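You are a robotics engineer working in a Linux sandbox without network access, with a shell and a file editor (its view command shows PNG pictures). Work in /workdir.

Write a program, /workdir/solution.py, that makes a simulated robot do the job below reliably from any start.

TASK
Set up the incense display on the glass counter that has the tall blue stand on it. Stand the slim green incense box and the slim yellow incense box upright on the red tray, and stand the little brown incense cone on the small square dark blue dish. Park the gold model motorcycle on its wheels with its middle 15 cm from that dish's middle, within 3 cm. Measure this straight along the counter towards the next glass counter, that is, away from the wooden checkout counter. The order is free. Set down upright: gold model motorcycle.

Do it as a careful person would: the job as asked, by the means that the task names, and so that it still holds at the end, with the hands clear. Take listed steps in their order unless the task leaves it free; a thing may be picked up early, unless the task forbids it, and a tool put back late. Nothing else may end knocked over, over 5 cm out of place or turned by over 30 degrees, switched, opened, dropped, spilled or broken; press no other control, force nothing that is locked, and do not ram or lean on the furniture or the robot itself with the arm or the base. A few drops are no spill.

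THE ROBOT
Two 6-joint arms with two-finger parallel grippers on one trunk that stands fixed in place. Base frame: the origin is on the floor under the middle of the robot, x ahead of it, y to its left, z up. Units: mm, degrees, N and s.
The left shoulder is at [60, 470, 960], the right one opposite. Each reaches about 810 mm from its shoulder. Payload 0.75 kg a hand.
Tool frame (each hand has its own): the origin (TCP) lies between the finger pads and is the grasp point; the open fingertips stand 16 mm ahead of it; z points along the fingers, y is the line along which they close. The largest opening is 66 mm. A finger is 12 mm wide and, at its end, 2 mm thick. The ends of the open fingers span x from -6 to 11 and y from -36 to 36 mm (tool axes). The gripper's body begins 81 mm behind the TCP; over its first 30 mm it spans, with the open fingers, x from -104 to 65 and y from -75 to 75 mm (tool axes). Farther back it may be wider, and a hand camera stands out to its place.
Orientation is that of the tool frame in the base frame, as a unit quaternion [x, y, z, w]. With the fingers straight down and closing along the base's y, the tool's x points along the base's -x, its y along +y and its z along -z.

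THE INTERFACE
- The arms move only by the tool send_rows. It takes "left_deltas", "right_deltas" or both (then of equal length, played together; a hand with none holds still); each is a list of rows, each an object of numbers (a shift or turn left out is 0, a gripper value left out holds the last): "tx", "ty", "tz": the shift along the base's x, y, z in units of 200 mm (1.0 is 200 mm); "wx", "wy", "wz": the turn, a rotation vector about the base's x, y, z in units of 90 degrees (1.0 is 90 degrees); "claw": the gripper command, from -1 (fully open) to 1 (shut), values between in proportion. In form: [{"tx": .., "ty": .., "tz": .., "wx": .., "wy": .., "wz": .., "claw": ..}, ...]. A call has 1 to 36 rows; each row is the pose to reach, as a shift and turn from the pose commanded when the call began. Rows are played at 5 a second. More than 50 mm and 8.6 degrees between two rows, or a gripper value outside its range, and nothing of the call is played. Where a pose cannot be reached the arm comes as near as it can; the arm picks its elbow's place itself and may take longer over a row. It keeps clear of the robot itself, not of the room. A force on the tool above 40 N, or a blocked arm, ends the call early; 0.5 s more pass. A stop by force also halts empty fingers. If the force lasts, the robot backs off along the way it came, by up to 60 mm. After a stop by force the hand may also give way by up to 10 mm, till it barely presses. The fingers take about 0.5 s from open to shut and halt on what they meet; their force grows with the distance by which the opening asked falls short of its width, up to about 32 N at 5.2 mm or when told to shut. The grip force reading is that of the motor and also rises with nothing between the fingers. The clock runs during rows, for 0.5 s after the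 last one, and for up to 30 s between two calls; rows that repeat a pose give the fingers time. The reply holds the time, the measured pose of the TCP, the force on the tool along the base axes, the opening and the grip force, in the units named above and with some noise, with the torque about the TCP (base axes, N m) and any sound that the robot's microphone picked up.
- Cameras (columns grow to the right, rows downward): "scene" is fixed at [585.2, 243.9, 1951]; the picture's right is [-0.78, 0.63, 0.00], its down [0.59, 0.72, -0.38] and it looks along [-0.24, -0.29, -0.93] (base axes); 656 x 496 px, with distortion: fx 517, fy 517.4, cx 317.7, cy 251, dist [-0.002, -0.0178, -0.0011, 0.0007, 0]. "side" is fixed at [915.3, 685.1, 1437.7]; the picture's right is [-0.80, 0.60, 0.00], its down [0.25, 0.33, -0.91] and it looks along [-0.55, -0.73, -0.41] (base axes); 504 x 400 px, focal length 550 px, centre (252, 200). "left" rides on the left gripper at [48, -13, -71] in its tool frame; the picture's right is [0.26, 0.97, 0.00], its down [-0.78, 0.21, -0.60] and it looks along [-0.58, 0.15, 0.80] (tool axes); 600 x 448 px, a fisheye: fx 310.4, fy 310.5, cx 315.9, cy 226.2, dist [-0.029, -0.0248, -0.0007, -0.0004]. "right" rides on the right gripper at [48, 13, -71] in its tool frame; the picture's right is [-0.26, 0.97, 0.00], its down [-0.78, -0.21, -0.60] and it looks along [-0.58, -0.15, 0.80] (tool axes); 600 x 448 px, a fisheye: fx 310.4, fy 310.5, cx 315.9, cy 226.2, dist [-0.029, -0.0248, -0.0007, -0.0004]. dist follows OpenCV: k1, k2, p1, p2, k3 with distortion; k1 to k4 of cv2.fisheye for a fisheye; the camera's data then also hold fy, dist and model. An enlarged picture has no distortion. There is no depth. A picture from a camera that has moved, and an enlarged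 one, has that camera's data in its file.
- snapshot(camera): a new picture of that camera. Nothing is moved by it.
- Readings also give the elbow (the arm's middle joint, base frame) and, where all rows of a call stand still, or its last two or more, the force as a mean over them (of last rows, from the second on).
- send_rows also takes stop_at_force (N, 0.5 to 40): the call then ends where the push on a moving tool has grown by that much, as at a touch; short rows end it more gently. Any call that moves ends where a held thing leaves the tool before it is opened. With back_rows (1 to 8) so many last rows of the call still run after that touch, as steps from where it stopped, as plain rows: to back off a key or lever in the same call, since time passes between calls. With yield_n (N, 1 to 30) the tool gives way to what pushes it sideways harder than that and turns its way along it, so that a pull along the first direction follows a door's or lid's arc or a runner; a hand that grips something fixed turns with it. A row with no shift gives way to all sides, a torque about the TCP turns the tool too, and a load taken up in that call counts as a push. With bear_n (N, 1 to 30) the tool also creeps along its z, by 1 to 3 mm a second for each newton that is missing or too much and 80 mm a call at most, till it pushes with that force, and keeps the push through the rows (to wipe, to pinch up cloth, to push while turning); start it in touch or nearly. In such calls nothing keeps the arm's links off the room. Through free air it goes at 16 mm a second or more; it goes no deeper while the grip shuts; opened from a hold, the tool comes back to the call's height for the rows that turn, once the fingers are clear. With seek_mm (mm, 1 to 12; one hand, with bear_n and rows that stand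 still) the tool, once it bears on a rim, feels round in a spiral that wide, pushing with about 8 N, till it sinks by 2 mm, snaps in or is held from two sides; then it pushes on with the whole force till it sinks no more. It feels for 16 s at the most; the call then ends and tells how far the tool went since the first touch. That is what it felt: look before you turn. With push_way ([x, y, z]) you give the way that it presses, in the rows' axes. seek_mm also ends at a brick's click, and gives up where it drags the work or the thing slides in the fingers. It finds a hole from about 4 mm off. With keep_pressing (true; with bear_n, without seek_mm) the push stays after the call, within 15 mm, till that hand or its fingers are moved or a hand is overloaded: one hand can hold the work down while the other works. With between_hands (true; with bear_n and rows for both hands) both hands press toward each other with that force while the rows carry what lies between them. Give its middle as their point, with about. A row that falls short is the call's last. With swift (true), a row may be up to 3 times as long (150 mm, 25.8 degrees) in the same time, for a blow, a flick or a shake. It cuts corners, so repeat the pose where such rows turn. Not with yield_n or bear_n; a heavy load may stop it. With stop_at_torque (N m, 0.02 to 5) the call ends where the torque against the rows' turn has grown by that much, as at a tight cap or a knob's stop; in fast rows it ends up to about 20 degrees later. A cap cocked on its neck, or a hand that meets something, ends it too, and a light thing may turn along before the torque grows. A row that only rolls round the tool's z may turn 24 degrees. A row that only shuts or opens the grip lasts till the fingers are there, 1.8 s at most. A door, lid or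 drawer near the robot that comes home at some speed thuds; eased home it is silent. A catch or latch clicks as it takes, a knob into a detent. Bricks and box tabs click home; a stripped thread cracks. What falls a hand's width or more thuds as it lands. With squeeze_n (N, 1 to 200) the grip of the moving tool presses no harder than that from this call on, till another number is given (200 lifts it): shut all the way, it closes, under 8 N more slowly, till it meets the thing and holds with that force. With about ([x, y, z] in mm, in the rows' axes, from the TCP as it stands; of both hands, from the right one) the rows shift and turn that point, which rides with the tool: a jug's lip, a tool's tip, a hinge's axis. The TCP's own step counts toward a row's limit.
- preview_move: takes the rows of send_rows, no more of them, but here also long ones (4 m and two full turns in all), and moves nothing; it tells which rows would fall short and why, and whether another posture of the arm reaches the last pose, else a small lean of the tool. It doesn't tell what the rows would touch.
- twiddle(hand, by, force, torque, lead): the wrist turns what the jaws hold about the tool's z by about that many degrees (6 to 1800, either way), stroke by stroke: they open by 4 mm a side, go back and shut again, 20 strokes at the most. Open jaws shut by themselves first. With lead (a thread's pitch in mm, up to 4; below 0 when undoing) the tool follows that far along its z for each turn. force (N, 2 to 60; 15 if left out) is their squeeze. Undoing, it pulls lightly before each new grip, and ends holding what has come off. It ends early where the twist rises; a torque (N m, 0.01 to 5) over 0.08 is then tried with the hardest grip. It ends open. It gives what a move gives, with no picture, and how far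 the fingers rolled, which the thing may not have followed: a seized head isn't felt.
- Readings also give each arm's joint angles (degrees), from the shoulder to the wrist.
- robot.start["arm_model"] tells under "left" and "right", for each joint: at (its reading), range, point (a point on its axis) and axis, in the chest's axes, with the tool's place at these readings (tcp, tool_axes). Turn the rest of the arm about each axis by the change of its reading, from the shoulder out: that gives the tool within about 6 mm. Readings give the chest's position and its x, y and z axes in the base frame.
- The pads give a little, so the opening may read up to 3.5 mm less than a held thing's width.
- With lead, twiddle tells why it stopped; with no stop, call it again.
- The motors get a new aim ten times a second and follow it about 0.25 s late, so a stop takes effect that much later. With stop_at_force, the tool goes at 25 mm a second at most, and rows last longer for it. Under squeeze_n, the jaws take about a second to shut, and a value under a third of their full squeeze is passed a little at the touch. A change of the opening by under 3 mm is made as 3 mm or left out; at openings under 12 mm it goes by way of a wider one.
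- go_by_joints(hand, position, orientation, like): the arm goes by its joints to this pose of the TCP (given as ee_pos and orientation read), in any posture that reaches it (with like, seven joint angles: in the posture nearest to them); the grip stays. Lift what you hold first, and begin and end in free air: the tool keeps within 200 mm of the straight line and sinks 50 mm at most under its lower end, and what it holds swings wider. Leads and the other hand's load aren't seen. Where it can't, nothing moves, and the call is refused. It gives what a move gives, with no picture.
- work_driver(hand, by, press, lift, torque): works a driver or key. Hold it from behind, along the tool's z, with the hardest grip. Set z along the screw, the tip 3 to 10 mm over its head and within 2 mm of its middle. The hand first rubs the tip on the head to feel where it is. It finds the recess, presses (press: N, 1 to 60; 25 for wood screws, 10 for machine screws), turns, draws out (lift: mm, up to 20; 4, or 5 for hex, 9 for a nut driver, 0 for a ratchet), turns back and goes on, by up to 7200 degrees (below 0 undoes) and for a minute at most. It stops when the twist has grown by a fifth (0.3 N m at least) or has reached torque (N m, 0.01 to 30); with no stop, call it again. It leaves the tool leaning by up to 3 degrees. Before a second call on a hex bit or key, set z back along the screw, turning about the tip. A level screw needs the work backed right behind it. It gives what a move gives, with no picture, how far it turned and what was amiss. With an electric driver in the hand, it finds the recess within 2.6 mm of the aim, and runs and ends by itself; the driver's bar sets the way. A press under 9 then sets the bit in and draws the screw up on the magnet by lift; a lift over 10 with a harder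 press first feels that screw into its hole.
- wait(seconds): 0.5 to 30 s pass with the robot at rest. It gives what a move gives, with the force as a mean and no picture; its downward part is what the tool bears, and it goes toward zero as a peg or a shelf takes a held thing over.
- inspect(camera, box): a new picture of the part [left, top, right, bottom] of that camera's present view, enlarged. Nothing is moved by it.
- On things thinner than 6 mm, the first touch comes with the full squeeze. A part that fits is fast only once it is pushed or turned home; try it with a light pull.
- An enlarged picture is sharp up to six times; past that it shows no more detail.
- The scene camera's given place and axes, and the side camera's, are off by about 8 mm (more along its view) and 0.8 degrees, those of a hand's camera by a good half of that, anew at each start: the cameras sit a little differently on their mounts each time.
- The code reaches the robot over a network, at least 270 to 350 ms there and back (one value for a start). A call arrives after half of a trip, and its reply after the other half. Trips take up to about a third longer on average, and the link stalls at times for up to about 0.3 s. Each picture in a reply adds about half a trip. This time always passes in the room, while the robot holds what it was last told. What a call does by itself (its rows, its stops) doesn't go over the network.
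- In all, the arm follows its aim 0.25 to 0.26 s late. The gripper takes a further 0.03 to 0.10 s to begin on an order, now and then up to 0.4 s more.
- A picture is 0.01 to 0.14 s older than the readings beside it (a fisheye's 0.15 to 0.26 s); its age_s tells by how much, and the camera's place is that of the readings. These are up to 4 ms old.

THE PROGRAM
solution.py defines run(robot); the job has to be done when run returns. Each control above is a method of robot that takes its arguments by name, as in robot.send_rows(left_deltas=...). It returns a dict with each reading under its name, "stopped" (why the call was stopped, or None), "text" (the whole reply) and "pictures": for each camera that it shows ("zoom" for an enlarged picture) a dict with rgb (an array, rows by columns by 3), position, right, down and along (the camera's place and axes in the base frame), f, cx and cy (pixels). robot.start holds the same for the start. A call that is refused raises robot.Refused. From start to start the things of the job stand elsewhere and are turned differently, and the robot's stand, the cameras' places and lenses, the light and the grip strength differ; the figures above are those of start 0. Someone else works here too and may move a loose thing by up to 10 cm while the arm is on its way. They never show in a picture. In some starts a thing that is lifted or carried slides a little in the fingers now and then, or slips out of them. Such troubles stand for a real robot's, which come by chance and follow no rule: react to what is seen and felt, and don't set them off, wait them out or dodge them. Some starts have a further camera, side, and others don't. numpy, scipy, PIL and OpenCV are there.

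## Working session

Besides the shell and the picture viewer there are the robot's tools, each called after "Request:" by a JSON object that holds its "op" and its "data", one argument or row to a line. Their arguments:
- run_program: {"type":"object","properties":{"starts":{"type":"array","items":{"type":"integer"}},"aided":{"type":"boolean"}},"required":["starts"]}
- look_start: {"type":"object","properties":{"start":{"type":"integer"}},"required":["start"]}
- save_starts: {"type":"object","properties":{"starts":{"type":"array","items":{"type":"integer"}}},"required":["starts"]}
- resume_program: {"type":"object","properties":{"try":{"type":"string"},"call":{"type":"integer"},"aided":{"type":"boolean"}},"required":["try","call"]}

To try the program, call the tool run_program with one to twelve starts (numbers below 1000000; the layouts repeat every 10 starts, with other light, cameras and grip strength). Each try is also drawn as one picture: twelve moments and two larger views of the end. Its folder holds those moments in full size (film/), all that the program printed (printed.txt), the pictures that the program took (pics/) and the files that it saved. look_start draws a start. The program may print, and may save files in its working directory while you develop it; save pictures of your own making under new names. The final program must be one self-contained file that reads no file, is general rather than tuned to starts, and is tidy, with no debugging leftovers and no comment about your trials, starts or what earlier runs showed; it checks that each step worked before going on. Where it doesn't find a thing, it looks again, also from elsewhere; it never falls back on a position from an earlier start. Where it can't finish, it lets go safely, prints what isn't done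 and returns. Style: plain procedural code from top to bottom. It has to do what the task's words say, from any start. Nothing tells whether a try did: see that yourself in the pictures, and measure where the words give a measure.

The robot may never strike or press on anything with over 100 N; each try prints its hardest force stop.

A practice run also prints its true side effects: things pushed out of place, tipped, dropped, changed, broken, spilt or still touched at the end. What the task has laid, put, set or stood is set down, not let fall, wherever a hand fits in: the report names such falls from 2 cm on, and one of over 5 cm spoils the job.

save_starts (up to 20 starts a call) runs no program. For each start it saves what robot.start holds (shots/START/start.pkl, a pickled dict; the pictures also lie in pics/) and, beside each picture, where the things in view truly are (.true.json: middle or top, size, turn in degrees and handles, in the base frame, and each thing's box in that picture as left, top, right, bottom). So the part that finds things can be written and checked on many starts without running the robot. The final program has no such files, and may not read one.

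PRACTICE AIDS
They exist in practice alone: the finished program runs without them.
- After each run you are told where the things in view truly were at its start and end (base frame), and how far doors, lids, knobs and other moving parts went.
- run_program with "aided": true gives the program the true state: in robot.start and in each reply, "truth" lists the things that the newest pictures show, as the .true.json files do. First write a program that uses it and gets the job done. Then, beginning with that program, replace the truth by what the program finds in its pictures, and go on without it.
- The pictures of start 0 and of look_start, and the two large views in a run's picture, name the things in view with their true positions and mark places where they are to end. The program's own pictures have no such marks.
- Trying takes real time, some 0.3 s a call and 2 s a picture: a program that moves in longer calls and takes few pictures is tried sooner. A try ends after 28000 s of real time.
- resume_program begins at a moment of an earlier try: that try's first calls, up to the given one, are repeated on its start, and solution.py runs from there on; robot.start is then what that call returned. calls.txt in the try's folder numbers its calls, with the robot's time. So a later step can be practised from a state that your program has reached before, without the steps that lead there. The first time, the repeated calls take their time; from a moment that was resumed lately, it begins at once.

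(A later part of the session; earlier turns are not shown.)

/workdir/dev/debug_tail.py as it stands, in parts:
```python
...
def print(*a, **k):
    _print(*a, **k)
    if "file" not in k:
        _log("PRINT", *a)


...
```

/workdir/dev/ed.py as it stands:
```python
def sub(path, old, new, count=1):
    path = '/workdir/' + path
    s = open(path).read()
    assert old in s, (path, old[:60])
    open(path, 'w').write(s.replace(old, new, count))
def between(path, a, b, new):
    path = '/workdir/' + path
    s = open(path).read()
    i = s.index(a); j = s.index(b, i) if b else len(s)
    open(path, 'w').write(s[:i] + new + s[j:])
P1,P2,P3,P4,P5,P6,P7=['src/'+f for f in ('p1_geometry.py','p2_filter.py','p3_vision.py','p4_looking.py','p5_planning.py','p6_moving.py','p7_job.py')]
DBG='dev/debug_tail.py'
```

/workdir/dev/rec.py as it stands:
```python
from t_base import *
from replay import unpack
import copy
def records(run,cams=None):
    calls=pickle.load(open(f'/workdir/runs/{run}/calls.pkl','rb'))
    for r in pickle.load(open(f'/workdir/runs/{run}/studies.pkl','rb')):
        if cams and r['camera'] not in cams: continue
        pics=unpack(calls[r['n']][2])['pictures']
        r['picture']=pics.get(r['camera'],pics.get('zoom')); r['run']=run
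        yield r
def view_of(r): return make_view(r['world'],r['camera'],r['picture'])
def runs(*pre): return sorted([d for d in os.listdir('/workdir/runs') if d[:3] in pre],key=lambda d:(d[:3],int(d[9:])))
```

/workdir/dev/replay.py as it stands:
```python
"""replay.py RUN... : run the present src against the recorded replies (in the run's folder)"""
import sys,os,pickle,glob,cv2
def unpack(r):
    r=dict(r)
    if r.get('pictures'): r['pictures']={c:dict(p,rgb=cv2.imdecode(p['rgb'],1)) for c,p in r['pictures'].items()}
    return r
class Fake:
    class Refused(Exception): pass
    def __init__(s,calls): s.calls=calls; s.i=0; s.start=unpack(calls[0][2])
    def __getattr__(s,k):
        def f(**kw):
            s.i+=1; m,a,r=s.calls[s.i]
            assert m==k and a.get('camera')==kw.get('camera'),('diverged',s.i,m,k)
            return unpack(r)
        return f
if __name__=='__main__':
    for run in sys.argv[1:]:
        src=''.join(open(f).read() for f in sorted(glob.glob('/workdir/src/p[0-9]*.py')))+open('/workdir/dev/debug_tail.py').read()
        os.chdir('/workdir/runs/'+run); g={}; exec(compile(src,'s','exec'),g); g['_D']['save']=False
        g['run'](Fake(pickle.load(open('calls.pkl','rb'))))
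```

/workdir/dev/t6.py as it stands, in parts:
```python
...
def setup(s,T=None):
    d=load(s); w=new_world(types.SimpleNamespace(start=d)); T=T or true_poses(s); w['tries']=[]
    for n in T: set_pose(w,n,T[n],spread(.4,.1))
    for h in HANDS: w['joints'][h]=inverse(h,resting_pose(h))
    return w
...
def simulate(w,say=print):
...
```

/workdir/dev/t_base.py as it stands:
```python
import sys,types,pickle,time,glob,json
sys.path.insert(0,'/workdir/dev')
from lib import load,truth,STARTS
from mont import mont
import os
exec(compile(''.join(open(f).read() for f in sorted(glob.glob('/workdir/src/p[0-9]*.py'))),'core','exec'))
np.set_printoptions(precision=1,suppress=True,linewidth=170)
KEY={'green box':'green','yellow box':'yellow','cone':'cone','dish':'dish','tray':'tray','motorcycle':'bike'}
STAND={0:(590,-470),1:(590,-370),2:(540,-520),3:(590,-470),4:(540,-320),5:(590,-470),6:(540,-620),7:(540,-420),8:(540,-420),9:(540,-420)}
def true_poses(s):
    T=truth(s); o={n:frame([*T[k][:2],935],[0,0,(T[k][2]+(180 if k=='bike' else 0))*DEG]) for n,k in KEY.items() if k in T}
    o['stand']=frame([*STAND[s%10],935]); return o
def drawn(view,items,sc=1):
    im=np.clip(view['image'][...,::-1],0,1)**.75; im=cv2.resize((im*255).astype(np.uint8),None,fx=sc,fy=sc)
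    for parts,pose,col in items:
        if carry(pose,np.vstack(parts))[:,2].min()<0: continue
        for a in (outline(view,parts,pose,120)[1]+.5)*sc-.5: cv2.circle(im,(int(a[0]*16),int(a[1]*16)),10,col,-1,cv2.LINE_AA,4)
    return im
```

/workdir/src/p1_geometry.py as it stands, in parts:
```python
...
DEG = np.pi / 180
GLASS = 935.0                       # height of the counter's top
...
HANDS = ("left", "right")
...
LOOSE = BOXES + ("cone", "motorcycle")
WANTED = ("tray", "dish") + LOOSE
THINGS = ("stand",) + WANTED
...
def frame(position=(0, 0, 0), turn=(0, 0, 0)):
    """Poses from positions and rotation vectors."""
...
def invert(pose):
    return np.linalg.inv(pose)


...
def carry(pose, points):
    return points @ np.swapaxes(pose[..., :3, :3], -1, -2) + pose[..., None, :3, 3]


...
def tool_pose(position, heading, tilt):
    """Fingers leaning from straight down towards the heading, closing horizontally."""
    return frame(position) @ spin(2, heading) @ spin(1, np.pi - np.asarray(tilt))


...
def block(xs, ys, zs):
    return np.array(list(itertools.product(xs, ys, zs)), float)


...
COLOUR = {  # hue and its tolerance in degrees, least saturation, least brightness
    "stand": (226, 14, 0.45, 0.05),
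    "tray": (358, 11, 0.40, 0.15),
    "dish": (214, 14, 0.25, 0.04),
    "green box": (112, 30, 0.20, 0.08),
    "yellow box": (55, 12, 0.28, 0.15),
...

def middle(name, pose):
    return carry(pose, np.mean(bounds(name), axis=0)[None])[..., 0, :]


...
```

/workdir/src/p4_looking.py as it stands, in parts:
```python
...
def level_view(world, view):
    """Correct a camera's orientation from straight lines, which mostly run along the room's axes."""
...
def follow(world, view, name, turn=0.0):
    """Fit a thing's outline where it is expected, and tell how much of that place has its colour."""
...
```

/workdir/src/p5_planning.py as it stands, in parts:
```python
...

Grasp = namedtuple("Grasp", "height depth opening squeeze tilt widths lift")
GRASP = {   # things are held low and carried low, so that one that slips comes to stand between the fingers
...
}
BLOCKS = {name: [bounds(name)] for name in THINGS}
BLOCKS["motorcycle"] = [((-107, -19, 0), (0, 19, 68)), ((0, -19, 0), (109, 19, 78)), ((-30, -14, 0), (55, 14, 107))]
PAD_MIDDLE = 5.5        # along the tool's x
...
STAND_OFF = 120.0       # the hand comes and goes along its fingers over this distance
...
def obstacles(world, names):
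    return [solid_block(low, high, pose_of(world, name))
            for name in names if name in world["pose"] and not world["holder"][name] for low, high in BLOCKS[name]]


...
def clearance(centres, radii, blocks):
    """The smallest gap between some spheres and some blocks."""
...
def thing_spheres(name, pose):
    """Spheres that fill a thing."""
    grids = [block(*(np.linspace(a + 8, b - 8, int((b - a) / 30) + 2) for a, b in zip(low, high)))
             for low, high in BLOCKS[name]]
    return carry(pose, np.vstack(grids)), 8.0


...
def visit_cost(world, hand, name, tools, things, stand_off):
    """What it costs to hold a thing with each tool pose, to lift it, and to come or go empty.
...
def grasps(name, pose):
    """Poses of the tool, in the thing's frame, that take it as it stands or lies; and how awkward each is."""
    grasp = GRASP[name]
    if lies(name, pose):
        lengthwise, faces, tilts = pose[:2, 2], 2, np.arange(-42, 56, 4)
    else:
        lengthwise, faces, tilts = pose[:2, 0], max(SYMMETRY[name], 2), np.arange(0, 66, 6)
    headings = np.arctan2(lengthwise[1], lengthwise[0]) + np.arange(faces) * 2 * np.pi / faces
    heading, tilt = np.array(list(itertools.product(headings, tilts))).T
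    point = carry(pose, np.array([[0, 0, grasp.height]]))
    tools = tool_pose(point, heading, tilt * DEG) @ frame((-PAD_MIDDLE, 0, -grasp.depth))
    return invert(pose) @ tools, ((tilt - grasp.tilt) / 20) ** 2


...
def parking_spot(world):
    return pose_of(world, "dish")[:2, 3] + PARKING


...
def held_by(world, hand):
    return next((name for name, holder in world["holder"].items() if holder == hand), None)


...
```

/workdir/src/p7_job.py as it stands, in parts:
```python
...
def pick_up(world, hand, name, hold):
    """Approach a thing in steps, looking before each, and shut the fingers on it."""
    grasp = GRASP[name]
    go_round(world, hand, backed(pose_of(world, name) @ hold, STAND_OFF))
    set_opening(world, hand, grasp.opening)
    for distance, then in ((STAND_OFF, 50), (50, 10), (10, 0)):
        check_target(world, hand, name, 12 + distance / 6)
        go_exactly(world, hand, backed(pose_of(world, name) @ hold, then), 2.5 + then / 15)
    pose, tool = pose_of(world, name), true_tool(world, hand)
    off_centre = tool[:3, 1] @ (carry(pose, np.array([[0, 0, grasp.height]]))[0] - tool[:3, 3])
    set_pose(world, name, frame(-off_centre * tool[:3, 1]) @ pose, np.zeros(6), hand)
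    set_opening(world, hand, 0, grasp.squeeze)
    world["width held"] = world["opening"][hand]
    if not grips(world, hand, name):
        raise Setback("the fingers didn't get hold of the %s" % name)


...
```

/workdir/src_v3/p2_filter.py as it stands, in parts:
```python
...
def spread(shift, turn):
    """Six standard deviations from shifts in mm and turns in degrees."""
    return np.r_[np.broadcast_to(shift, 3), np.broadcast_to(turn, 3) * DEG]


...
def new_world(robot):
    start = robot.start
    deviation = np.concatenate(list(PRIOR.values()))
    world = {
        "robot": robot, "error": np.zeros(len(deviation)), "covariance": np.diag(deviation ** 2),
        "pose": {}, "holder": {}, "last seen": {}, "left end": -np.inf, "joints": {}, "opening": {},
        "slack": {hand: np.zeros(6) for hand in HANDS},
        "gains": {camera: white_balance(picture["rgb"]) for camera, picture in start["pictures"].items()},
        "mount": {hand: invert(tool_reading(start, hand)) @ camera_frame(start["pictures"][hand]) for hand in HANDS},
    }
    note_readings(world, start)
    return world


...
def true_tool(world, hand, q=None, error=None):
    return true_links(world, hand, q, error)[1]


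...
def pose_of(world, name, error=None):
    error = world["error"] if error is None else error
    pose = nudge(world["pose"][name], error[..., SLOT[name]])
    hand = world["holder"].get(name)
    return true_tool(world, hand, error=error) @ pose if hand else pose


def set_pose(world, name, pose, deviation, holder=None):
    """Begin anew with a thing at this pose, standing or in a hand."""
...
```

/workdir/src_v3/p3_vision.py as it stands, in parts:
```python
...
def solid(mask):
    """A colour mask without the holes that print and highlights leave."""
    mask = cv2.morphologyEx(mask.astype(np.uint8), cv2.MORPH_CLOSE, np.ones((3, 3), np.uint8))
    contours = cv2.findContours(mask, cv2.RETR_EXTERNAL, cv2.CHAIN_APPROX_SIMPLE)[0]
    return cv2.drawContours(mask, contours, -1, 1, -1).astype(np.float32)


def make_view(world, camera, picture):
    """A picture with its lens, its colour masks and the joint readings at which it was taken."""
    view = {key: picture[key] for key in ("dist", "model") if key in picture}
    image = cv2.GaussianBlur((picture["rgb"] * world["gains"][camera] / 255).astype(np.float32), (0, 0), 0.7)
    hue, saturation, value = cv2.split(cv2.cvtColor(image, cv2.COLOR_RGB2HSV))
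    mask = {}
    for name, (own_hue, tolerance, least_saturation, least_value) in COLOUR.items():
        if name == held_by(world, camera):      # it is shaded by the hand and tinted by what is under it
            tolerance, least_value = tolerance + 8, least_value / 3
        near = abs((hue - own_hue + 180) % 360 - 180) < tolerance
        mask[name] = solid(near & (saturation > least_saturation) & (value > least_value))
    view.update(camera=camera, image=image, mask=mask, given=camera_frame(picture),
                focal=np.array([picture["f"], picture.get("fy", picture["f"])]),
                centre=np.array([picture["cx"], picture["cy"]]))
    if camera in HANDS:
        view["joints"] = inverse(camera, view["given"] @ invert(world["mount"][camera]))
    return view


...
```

View /tmp/m.png

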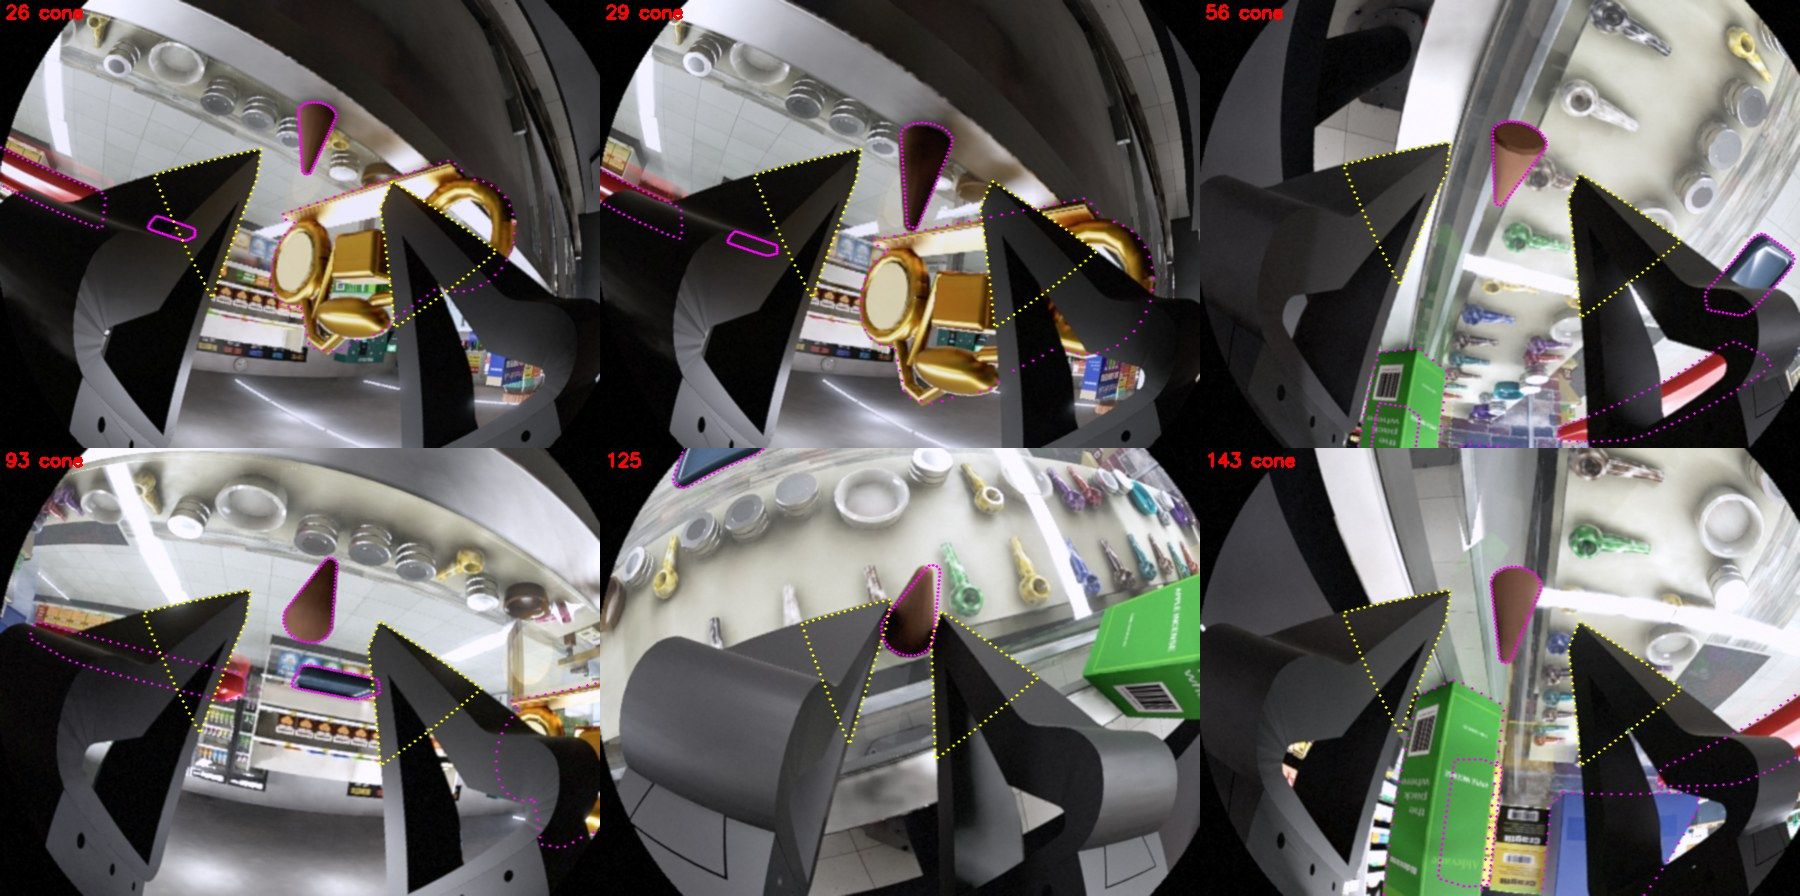

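```bash
cd /workdir/dev && cat > u9.py <<'EOF'
from rec import *
import collections
S=collections.defaultdict(list)
def masks(w,v,name,dt,fv):
    hue,sat,val=cv2.split(cv2.cvtColor(v['image'],cv2.COLOR_RGB2HSV))
    h,t,s,lv=COLOUR[name]
    return solid((abs((hue-h+180)%360-180)<t+dt)&(sat>s)&(val>lv*fv))
for run in runs('009','010','011','012'):
    try: R=list(records(run,HANDS))
    except Exception as e: print(run,e); continue
    for r in R:
        n=r['last']; w=r['world']
        if not n: continue
        v=view_of(r); d=np.linalg.norm(middle(n,pose_of(w,n))-true_tool(w,r['camera'])[:3,3])
        level_view(w,v); row=[]
        for dt,fv in ((0,1),(0,1/3),(4,1/3),(8,1/3)):
            v['mask'][n]=masks(w,v,n,dt,fv); f=follow(w,v,n)
            row+=[f['match'],f['colour']] if f else [np.nan]*2
        if max(row[1::2])>.3: S[(n,0 if d<35 else 1 if d<85 else 2)].append(row)
np.set_printoptions(precision=2)
for k,a in sorted(S.items()):
    a=np.array(a); print(k,len(a),'\n  min ',np.nanmin(a,0),'\n  p10 ',np.nanpercentile(a,10,0),'\n  mean',np.nanmean(a,0))
EOF
time python3 u9.py
```

```text
('cone', 0) 83 
  min  [0.07 0.02 0.5  0.28 0.56 0.46 0.56 0.48] 
  p10  [0.48 0.23 0.67 0.46 0.71 0.57 0.73 0.61] 
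  mean [0.77 0.62 0.87 0.75 0.89 0.8  0.9  0.82]
('cone', 1) 38 
  min  [0.68 0.7  0.68 0.7  0.68 0.7  0.68 0.7 ] 
  p10  [0.77 0.74 0.77 0.74 0.77 0.74 0.77 0.74] 
  mean [0.95 0.87 0.96 0.88 0.96 0.88 0.96 0.89]
('cone', 2) 41 
  min  [0.95 0.75 0.95 0.75 0.95 0.76 0.95 0.77] 
  p10  [0.99 0.8  0.99 0.8  1.   0.81 1.   0.82] 
  mean [1.   0.85 1.   0.85 1.   0.86 1.   0.86]
('green box', 0) 6 
  min  [0.95 0.93 0.95 0.93 0.95 0.93 1.   0.93] 
  p10  [0.96 0.93 0.96 0.93 0.98 0.94 1.   0.94] 
  mean [0.99 0.97 0.99 0.97 0.99 0.97 1.   0.97]
('green box', 1) 82 
  min  [0.26 0.1  0.36 0.23 0.37 0.37 0.36 0.63] 
  p10  [0.68 0.78 0.68 0.78 0.68 0.78 0.68 0.77] 
  mean [0.9  0.92 0.91 0.94 0.91 0.94 0.91 0.95]
('green box', 2) 45 
  min  [0.85 0.88 0.85 0.88 0.85 0.88 0.85 0.88] 
  p10  [0.89 0.92 0.89 0.92 0.89 0.92 0.9  0.92] 
  mean [0.94 0.96 0.94 0.96 0.94 0.96 0.94 0.97]
('motorcycle', 0) 70 
  min  [0.35 0.64 0.35 0.64 0.35 0.64 0.37 0.64] 
  p10  [0.54 0.85 0.55 0.85 0.55 0.86 0.53 0.85] 
  mean [0.72 0.9  0.72 0.9  0.72 0.9  0.72 0.9 ]
('motorcycle', 1) 25 
  min  [0.8  0.85 0.8  0.85 0.8  0.86 0.8  0.86] 
  p10  [0.84 0.89 0.84 0.89 0.84 0.89 0.84 0.9 ] 
  mean [0.92 0.93 0.92 0.93 0.92 0.93 0.92 0.94]
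('motorcycle', 2) 25 
  min  [0.87 0.82 0.87 0.82 0.88 0.84 0.88 0.84] 
  p10  [0.9  0.89 0.9  0.89 0.9  0.9  0.9  0.9 ] 
  mean [0.95 0.93 0.95 0.93 0.95 0.93 0.95 0.93]
('yellow box', 0) 6 
  min  [0.87 0.73 0.9  0.73 0.95 0.93 0.95 0.99] 
  p10  [0.89 0.78 0.91 0.78 0.96 0.96 0.96 0.99] 
  mean [0.96 0.92 0.96 0.92 0.98 0.98 0.98 0.99]
('yellow box', 1) 74 
  min  [0.63 0.47 0.63 0.47 0.63 0.68 0.58 0.84] 
  p10  [0.78 0.73 0.78 0.73 0.78 0.92 0.78 0.94] 
  mean [0.91 0.9  0.91 0.91 0.92 0.96 0.92 0.98]
('yellow box', 2) 45 
  min  [0.79 0.88 0.79 0.88 0.79 0.88 0.79 0.88] 
  p10  [0.84 0.92 0.84 0.92 0.84 0.92 0.84 0.92] 
  mean [0.95 0.97 0.95 0.97 0.95 0.97 0.94 0.97]
real	1m21.014s
user	2m15.694s
sys	0m1.027s
```

```bash
cd /workdir/dev && cat > e4.py <<'EOF'
from ed import *
sub(P3,'''def make_view(world, camera, picture):''','''def by_hand(world, camera, name):
    """Whether a thing is in or right next to the hand on which a camera rides."""
    return (camera in HANDS and name in world["pose"]
            and np.linalg.norm(middle(name, pose_of(world, name)) - true_tool(world, camera)[:3, 3]) < 80)


def make_view(world, camera, picture):''')
sub(P3,'''        if name == held_by(world, camera):      # it is shaded by the hand and tinted by what is under it''','''        if by_hand(world, camera, name):        # there it is shaded, and tinted by what is under it''')
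sub(P2,'''"pose": {}, "holder": {}, "last seen": {}, "left end": -np.inf, "joints": {}, "opening": {},
''','''"pose": {}, "holder": {}, "last seen": {}, "left end": -np.inf, "tries": [],
        "joints": {}, "opening": {}, "width held": None,
''')
EOF
python3 e4.py; cat > t9.py <<'EOF'
from t6 import *
a,b=int(sys.argv[1]),int(sys.argv[2])
def layout(i):
    rng=np.random.default_rng(i); s=i%10; T0=true_poses(s); w=setup(s)
    for k in range(2000):
        T={'stand':T0['stand']}
        for n in WANTED:
            p=T0[n][:3,3]+np.r_[rng.normal(size=2)*45,0]
            yaw=np.arctan2(T0[n][1,0],T0[n][0,0]) if n in('motorcycle','dish') else rng.random()*6.3
            if n=='motorcycle' and rng.random()<.2: yaw+=rng.normal()*.5
            T[n]=frame(p,[0,0,yaw])
        ok=all(T[n][0,3]>T['stand'][0,3]-255 for n in WANTED) and T['tray'][0,3]<720 and T['dish'][0,3]<650
        if not ok: continue
        for n in T: set_pose(w,n,T[n],spread(.4,.1))
        if any(clearance(*thing_spheres(n,T[n]),obstacles(w,[m for m in THINGS if m!=n]))<(10 if n in LOOSE else 1) for n in LOOSE+('dish',)): continue
        P=frame([*parking_spot(w),GLASS])
        if clearance(*thing_spheres('motorcycle',P),obstacles(w,['tray']))<15: continue
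        return w
for i in range(a,b):
    w=layout(i); L=[]
    d={n:pose_of(w,n)[:2,3].round().astype(int).tolist() for n in WANTED}
    notes=simulate(w,lambda *x:L.append(' '.join(map(str,x))))
    if notes:
        print(i,notes,d,flush=True)
        if any('UNDONE' in n or 'noroute' in n for n in notes) or len(sys.argv)>3: print('\n'.join(L),flush=True)
EOF
export OMP_NUM_THREADS=1 OPENBLAS_NUM_THREADS=1; (timeout 560 python3 t9.py 0 60 > /tmp/a.txt 2>&1 &  timeout 560 python3 t9.py 60 120 > /tmp/b.txt 2>&1; wait); cat /tmp/a.txt /tmp/b.txt | cut -c1-230
```

```text
6 ['UNDONE motorcycle'] {'tray': [710, -293], 'dish': [507, -120], 'green box': [498, -305], 'yellow box': [365, -388], 'cone': [574, -90], 'motorcycle': [620, 83]}
  yellow box  right cost   0.5   29/42   15/42 [ 680.5 -232.6] [37.7 48.7 -6.3 51.9] ['134/0', '544/0', '502/0'] goals 0.9s 1.8s
  green box   right cost   1.5   27/48   15/48 [ 739.8 -354.3] [40.4 46.8  7.2 45.2] ['265/0', '249/0', '513/0'] goals 0.4s 1.5s
  cone        right cost   0.6   36/30   45/30 [ 507.2 -120.5] [24.  80.5  5.9 46. ] ['478/0', '73/0', '432/0'] goals 0.1s 1.1s
29 ['UNDONE yellow box'] {'tray': [635, -172], 'dish': [545, 135], 'green box': [414, -67], 'yellow box': [491, -286], 'cone': [352, 30], 'motorcycle': [434, 280]}
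  green box   right cost   1.3   47/48    0/48 [ 656.7 -169. ] [ 39.9  47.7 -30.9  54. ] ['356/0', '264/0', '550/0'] goals 0.5s 1.4s
  cone         left cost   0.2  -49/24  -15/24 [545.4 134.8] [33.6 62.6 10.2 61.9] ['406/0', '220/0', '485/0'] goals 0.2s 0.9s
  motorcycle   left cost   1.4   -0/12   -0/12 [545.4 284.8] [25.9 66.4  4.7 76.6] ['291/0', '113/0', '399/0'] goals 0.0s 1.2s
46 ['spare motorcycle', 'spare motorcycle', 'spare motorcycle', 'spare motorcycle', 'spare motorcycle', 'UNDONE motorcycle'] {'tray': [678, -214], 'dish': [543, -155], 'green box': [430, -265], 'yellow box': [416, -350], 'cone': [
  cone        right cost   0.1   38/18  -15/18 [ 542.9 -154.6] [ 39.9  50.  -14.5  79.4] ['478/0', '100/0', '491/0'] goals 0.4s 1.0s
  yellow box  right cost   8.4   -6/48   15/48 [ 708.1 -275. ] [36.4 54.  -2.5 41.7] ['188/0', '389/0', '499/0'] goals 0.3s 1.5s
  green box   right cost   0.5   10/42   15/42 [ 651.8 -174.6] [ 37.6  49.  -12.1  53. ] ['237/0', '240/0', '491/0'] goals 0.3s 1.4s
  motorcycle   left cost   6.0   -0/24  -60/24 [390.   0.] [28.5 64.5 -2.7 63.1] ['435/0', '271/0', '461/0'] spare_places 0.9s 3.1s
  motorcycle   left cost   0.4  -60/18  -75/18 [390.   0.] [34.6 52.8 -6.9 76. ] ['453/0', '1/0', '472/0'] spare_places 0.9s 3.0s
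  motorcycle   left cost   0.6  -75/18  -75/18 [390.   0.] [34.6 52.8 -6.9 76. ] ['455/0', '0/0', '472/0'] spare_places 1.7s 3.8s
  motorcycle   left cost   0.6  -75/18  -75/18 [390.   0.] [34.6 52.8 -6.9 76. ] ['455/0', '0/0', '472/0'] spare_places 1.7s 3.8s
  motorcycle   left cost   0.6  -75/18  -75/18 [390.   0.] [34.6 52.8 -6.9 76. ] ['455/0', '0/0', '472/0'] spare_places 1.7s 3.8s
47 ['spare yellow box'] {'tray': [683, -90], 'dish': [636, 183], 'green box': [294, -62], 'yellow box': [447, -242], 'cone': [315, 179], 'motorcycle': [319, 299]}
69 ['UNDONE yellow box'] {'tray': [685, -159], 'dish': [508, 60], 'green box': [471, -36], 'yellow box': [461, -271], 'cone': [372, 137], 'motorcycle': [424, 299]}
  green box   right cost   6.2   68/48   -0/48 [ 670.  -172.5] [ 43.   42.2 -29.3  55.6] ['430/0', '244/0', '564/0'] goals 0.4s 1.4s
  cone         left cost   0.2  -39/24  -45/24 [508.2  60.2] [36.6 57.4 -1.4 62.1] ['326/0', '157/0', '483/0'] goals 0.2s 1.1s
  motorcycle   left cost   0.3   -0/12   -0/12 [508.2 210.2] [26.2 66.   6.5 77.7] ['272/0', '123/0', '404/0'] goals 0.0s 1.4s
76 ['UNDONE motorcycle'] {'tray': [664, -274], 'dish': [468, -74], 'green box': [452, -289], 'yellow box': [338, -390], 'cone': [544, 26], 'motorcycle': [610, 120]}
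  yellow box  right cost   0.1   25/36   15/36 [ 655.8 -245.6] [34.8 51.3 -4.8 58.2] ['113/0', '567/0', '476/0'] goals 1.5s 2.0s
  green box   right cost   0.0   30/30   30/30 [ 632.6 -330.9] [28.4 60.1 10.8 63.4] ['259/0', '186/0', '435/0'] goals 0.7s 1.7s
  cone        right cost   1.9   50/42   45/42 [468.2 -74.2] [18.8 93.7  1.8 25.5] ['516/0', '125/0', '427/0'] goals 0.1s 1.0s
83 ['noroute1 green box'] {'tray': [703, -172], 'dish': [646, 145], 'green box': [387, 23], 'yellow box': [437, -104], 'cone': [586, 18], 'motorcycle': [450, 290]}
  green box   right cost   2.8    4/54   15/54 [ 719.4 -196.8] [ 43.9  43.7 -12.4  39.5] ['468/0', 'None', '549/0'] goals 0.5s 1.4s
  yellow box  right cost   0.5   75/42   30/42 [ 640.7 -156.5] [36.2 51.5  1.8 50.4] ['353/0', '210/0', '495/0'] goals 0.3s 1.3s
  cone         left cost   8.0  -37/48   -0/48 [646.3 145.5] [41.7 57.8 38.5 45.9] ['506/0', '170/0', '528/0'] goals 0.0s 0.9s
  motorcycle   left cost   5.8  -17/30   -0/30 [646.3 295.5] [34.1 56.9 11.1 60.9] ['263/0', '197/0', '461/0'] goals 0.0s 1.4s
84 ['noroute1 green box'] {'tray': [577, -122], 'dish': [629, 103], 'green box': [327, 8], 'yellow box': [396, -54], 'cone': [416, 76], 'motorcycle': [454, 307]}
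  green box   right cost  10.3   22/54   30/54 [606.4 -31.3] [ 39.9  50.9 -15.5  36.8] ['429/0', 'None', '705/32'] goals 0.6s 1.8s
  yellow box  right cost   0.6   37/42    0/42 [ 554.1 -103.5] [ 32.9  57.1 -32.8  62. ] ['458/0', '166/0', '581/0'] goals 0.5s 1.5s
  cone         left cost   4.5   32/48  -30/48 [628.8 103.2] [37.6 65.3  5.5 29.3] ['457/0', '217/0', '546/0'] goals 0.1s 1.0s
  motorcycle   left cost   3.4   -0/30   -0/30 [628.8 253.2] [34.  57.  13.7 62. ] ['264/0', '186/0', '459/0'] goals 0.0s 1.4s
86 ['spare motorcycle', 'spare motorcycle', 'spare motorcycle', 'spare motorcycle', 'spare motorcycle', 'UNDONE motorcycle'] {'tray': [699, -191], 'dish': [515, -175], 'green box': [447, -263], 'yellow box': [414, -417], 'cone': [
  green box   right cost   1.2  -32/48   30/48 [ 654.6 -140.4] [37.2 52.5  1.4 42.3] ['300/0', '240/0', '503/0'] goals 0.6s 1.4s
  yellow box  right cost   1.2  -61/48   15/48 [ 706.7 -258.3] [37.5 52.  -4.4 42.6] ['227/0', '332/0', '501/0'] goals 0.3s 1.2s
  cone        right cost   1.9   41/42   45/42 [ 514.8 -175. ] [14.9 99.6 24.4 26.7] ['529/0', '218/0', '391/0'] goals 0.1s 1.0s
  motorcycle   left cost   5.0   -0/24  -30/24 [420.   0.] [34.6 54.2 10.9 69.7] ['432/0', '194/0', '481/0'] spare_places 0.9s 3.0s
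  motorcycle   left cost   1.1  -30/24  -30/24 [420.   0.] [34.6 54.2 10.9 69.7] ['462/0', '0/0', '481/0'] spare_places 0.9s 3.0s
  motorcycle   left cost   1.1  -30/24  -30/24 [420.   0.] [34.6 54.2 10.9 69.7] ['462/0', '0/0', '481/0'] spare_places 0.9s 3.0s
  motorcycle   left cost   1.1  -30/24  -30/24 [420.   0.] [34.6 54.2 10.9 69.7] ['462/0', '0/0', '481/0'] spare_places 0.9s 2.6s
  motorcycle   left cost   1.1  -30/24  -30/24 [420.   0.] [34.6 54.2 10.9 69.7] ['462/0', '0/0', '481/0'] spare_places 0.8s 2.5s
106 ['UNDONE motorcycle'] {'tray': [691, -260], 'dish': [461, -107], 'green box': [473, -229], 'yellow box': [410, -351], 'cone': [511, -30], 'motorcycle': [612, 71]}
  yellow box  right cost   1.2  -26/48   15/48 [ 698.1 -239.8] [37.  52.9 -6.8 42.5] ['204/0', '425/0', '502/0'] goals 0.6s 1.7s
  green box   right cost   0.0   30/30   15/30 [ 648.6 -313.1] [32.3 53.4  0.1 64.3] ['306/0', '195/0', '453/0'] goals 0.2s 1.2s
  cone        right cost   0.2   51/24   45/24 [ 461.4 -106.7] [22.2 81.4  1.7 52.5] ['485/0', '92/0', '419/0'] goals 0.1s 1.0s
108 ['cost53 green box'] {'tray': [680, -77], 'dish': [496, 182], 'green box': [342, -19], 'yellow box': [400, -112], 'cone': [392, 215], 'motorcycle': [520, 466]}
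119 ['UNDONE yellow box'] {'tray': [620, -209], 'dish': [591, 153], 'green box': [464, -95], 'yellow box': [426, -262], 'cone': [486, 86], 'motorcycle': [514, 308]}
  green box   right cost   2.4   19/54   -0/54 [ 670.  -168.2] [ 39.8  51.2 -38.2  47.2] ['369/0', '222/0', '561/0'] goals 0.7s 1.9s
  cone         left cost   1.1  -46/30  -30/30 [591.5 152.9] [34.6 62.6  0.6 52.8] ['417/0', '130/0', '487/0'] goals 0.1s 1.0s
  motorcycle   left cost   0.7   -0/18   -0/18 [591.5 302.9] [29.9 60.9  6.2 72.3] ['336/0', '79/0', '427/0'] goals 0.0s 1.4s
```

```bash
cd /workdir/dev && cat > e5.py <<'EOF'
from ed import *
between(P5,'Grasp = namedtuple','BLOCKS = {','''Grasp = namedtuple("Grasp", "heights depth opening squeeze tilt widths lift")
GRASP = {   # things are held low and carried low, so that one that slips comes to stand between the fingers
    "green box": Grasp(heights=(82, 108), depth=8, opening=66, squeeze=8, tilt=30, widths=(33, 45), lift=40),
    "yellow box": Grasp(heights=(82, 108), depth=8, opening=66, squeeze=8, tilt=30, widths=(33, 45), lift=40),
    "cone": Grasp(heights=(9,), depth=13, opening=40, squeeze=6, tilt=15, widths=(5, 22), lift=38),
    "motorcycle": Grasp(heights=(52, 76), depth=8, opening=66, squeeze=25, tilt=12, widths=(20, 48), lift=24),
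}
''')
sub(P5,'''    heading, tilt = np.array(list(itertools.product(headings, tilts))).T
    point = carry(pose, np.array([[0, 0, grasp.height]]))
    tools = tool_pose(point, heading, tilt * DEG) @ frame((-PAD_MIDDLE, 0, -grasp.depth))
    return invert(pose) @ tools, ((tilt - grasp.tilt) / 20) ** 2
''','''    heading, tilt, height = block(headings, tilts, grasp.heights).T
    points = carry(pose, np.outer(height, [0, 0, 1]))
    tools = tool_pose(points, heading, tilt * DEG) @ frame((-PAD_MIDDLE, 0, -grasp.depth))
    return invert(pose) @ tools, ((tilt - grasp.tilt) / 20) ** 2 + 0.8 * (height - min(grasp.heights))
''')
sub(P5,'np.arange(0, 66, 6)','np.arange(0, 80, 6)')
sub(P7,'carry(pose, np.array([[0, 0, grasp.height]]))[0]','middle(name, pose)')
EOF
python3 e5.py; sed -i 's/^for i in range(a,b):/for i in (range(a,b) if b>a else map(int,sys.argv[3].split(","))):/' t9.py; export OMP_NUM_THREADS=1 OPENBLAS_NUM_THREADS=1; (timeout 560 python3 t9.py 0 0 6,29,46,47,69,76 > /tmp/a.txt 2>&1 &  timeout 560 python3 t9.py 0 0 83,84,86,106,108,119 > /tmp/b.txt 2>&1; wait); cat /tmp/a.txt /tmp/b.txt | cut -c1-230
```

```text
6 ['UNDONE motorcycle'] {'tray': [710, -293], 'dish': [507, -120], 'green box': [498, -305], 'yellow box': [365, -388], 'cone': [574, -90], 'motorcycle': [620, 83]}
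  yellow box  right cost   0.5   29/42   15/42 [ 680.5 -232.6] [37.7 48.7 -6.3 51.9] ['134/0', '544/0', '502/0'] goals 2.0s 2.4s
  green box   right cost   1.5   27/48   15/48 [ 739.8 -354.3] [40.4 46.8  7.2 45.2] ['265/0', '249/0', '513/0'] goals 0.9s 1.8s
  cone        right cost   0.6   36/30   45/30 [ 507.2 -120.5] [24.  80.5  5.9 46. ] ['478/0', '73/0', '432/0'] goals 0.1s 1.0s
29 ['UNDONE yellow box'] {'tray': [635, -172], 'dish': [545, 135], 'green box': [414, -67], 'yellow box': [491, -286], 'cone': [352, 30], 'motorcycle': [434, 280]}
  green box   right cost   1.2   47/48    0/48 [ 656.7 -169. ] [ 39.9  47.7 -30.9  54. ] ['356/0', '264/0', '550/0'] goals 0.8s 1.8s
  cone         left cost   0.2  -49/24  -15/24 [545.4 134.8] [33.6 62.6 10.2 61.9] ['406/0', '220/0', '485/0'] goals 0.3s 1.1s
  motorcycle   left cost   1.4   -0/12   -0/12 [545.4 284.8] [25.9 66.4  4.7 76.6] ['291/0', '113/0', '399/0'] goals 0.1s 1.5s
47 ['spare yellow box'] {'tray': [683, -90], 'dish': [636, 183], 'green box': [294, -62], 'yellow box': [447, -242], 'cone': [315, 179], 'motorcycle': [319, 299]}
  green box   right cost   6.2    5/54   15/54 [ 657.6 -122.1] [ 38.7  53.  -26.   38.9] ['376/0', '372/0', '575/0'] goals 0.8s 1.7s
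  cone         left cost   2.5   43/42  -15/42 [636.4 182.9] [33.8 68.9 16.1 37.3] ['344/0', '321/0', '486/0'] goals 0.1s 0.9s
  motorcycle   left cost  10.0   -0/24   -0/24 [636.4 332.9] [33.5 56.1  6.7 67.3] ['181/0', '324/0', '451/0'] goals 0.0s 1.4s
  yellow box  right cost  24.9  106/ 0 -165/ 0 [ 390. -150.] [19.2 70.6  0.  90.2] ['443/0', '165/0', '456/4'] spare_places 0.4s 1.8s
  yellow box  right cost   2.4   15/42   30/42 [589.7 -69.3] [37.8 48.6 -7.5 52.2] ['301/0', '216/0', '527/0'] goals 0.3s 1.4s
69 ['UNDONE yellow box'] {'tray': [685, -159], 'dish': [508, 60], 'green box': [471, -36], 'yellow box': [461, -271], 'cone': [372, 137], 'motorcycle': [424, 299]}
  green box   right cost   5.7  -22/66  -15/66 [ 684.4 -188.5] [ 44.7  49.3 -62.9  53.6] ['490/0', '263/0', '590/0'] goals 0.8s 1.7s
  cone         left cost   0.2  -39/24  -45/24 [508.2  60.2] [36.6 57.4 -1.4 62.1] ['326/0', '157/0', '483/0'] goals 0.2s 1.1s
  motorcycle   left cost   0.3   -0/12   -0/12 [508.2 210.2] [26.2 66.   6.5 77.7] ['272/0', '123/0', '404/0'] goals 0.1s 1.4s
83 ['noroute1 green box'] {'tray': [703, -172], 'dish': [646, 145], 'green box': [387, 23], 'yellow box': [437, -104], 'cone': [586, 18], 'motorcycle': [450, 290]}
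  green box   right cost   2.8    4/54   15/54 [ 719.4 -196.8] [ 43.9  43.7 -12.4  39.5] ['468/0', 'None', '549/0'] goals 1.5s 1.5s
  yellow box  right cost   0.5   75/42   30/42 [ 640.7 -156.5] [36.2 51.5  1.8 50.4] ['353/0', '210/0', '495/0'] goals 1.0s 2.0s
  cone         left cost   8.0  -37/48   -0/48 [646.3 145.5] [41.7 57.8 38.5 45.9] ['506/0', '170/0', '528/0'] goals 0.1s 0.9s
  motorcycle   left cost   5.8  -17/30   -0/30 [646.3 295.5] [34.1 56.9 11.1 60.9] ['263/0', '197/0', '461/0'] goals 0.0s 1.4s
106 ['UNDONE motorcycle'] {'tray': [691, -260], 'dish': [461, -107], 'green box': [473, -229], 'yellow box': [410, -351], 'cone': [511, -30], 'motorcycle': [612, 71]}
  yellow box  right cost   0.5  -26/36   15/36 [ 652.2 -245.5] [33.9 52.9 -4.9 57.5] ['211/0', '324/0', '471/0'] goals 1.5s 2.3s
  green box   right cost   1.5   30/30   15/30 [ 621.9 -326. ] [25.  65.5  0.4 59.5] ['306/0', '179/0', '424/0'] goals 0.4s 1.4s
  cone        right cost   0.2   51/24   45/24 [ 461.4 -106.7] [22.2 81.4  1.7 52.5] ['485/0', '92/0', '419/0'] goals 0.1s 0.9s
119 ['UNDONE yellow box'] {'tray': [620, -209], 'dish': [591, 153], 'green box': [464, -95], 'yellow box': [426, -262], 'cone': [486, 86], 'motorcycle': [514, 308]}
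  green box   right cost   1.7   19/48   -0/48 [ 640.3 -166. ] [ 36.5  53.8 -32.8  52.4] ['376/0', '191/0', '541/0'] goals 1.4s 2.7s
  cone         left cost   1.1  -46/30  -30/30 [591.5 152.9] [34.6 62.6  0.6 52.8] ['417/0', '130/0', '487/0'] goals 0.2s 1.1s
  motorcycle   left cost   0.7   -0/18   -0/18 [591.5 302.9] [29.9 60.9  6.2 72.3] ['336/0', '79/0', '427/0'] goals 0.1s 1.5s
```

```bash
cd /workdir/dev && cat > t10.py <<'EOF'
from t6 import *
op=int(sys.argv[1]); n='yellow box'
GRASP[n]=GRASP[n]._replace(opening=op)
w=setup(9)
for m in ('green box','cone','motorcycle'): del w['pose'][m],w['holder'][m]
set_pose(w,'tray',frame([640,-100,935],[0,0,1.5]),spread(.4,.1))
for d in (50,60,70,80):
  for x in (400,430,460,500):
    row=[]
    for yaw in range(0,90,15):
        set_pose(w,n,frame([x,-320+d,935],[0,0,yaw*DEG]),spread(.4,.1))
        pose=pose_of(w,n); holds,awk=grasps(n,pose)
        c=min((awk+visit_cost(w,h,n,pose@holds,np.broadcast_to(pose,holds.shape),STAND_OFF)[0]).min() for h in HANDS)
        row.append('%4.0f'%c if c<200 else '  --')
    print(d,x,*row)
EOF
python3 t10.py 66 > /tmp/a.txt & python3 t10.py 54 > /tmp/b.txt; wait; paste /tmp/a.txt /tmp/b.txt
```

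```text
50 400    6   11    4    2    3    3	50 400    4    9    4    2    3    3
50 430   --   --    6    4    7   13	50 430   --   --    6    3    5   10
50 460   --   --    8    6   10   --	50 460   --   --    8    5    8   --
50 500   --   --    8    6   14   --	50 500   --   --    8    5   10   --
60 400    3    8    4    1    1    1	60 400    2    6    4    1    1    1
60 430   14   --    5    1    2    6	60 430   11   --    5    1    2    4
60 460   --   --    7    2    4   16	60 460   --   --    7    2    4   12
60 500   --   --    8    2    6   --	60 500   --   --    8    2    5   15
70 400    2    5    5    0    1    1	70 400    2    4    5    0    1    1
70 430    9   --    6    1    2    3	70 430    7   --    6    1    2    3
70 460   --   --    8    1    3    9	70 460   --   --    8    1    3    6
70 500   --   --   11    1    3   10	70 500   --   --   11    1    3    8
80 400    2    4    5    0    1    1	80 400    2    3    5    0    1    1
80 430    6   13    8    1    1    2	80 430    5   13    8    1    1    2
80 460   10   --   --    1    2    4	80 460    8   --   --    1    2    4
80 500   10   --   --    1    2    4	80 500    8   --   --    1    2    4
```

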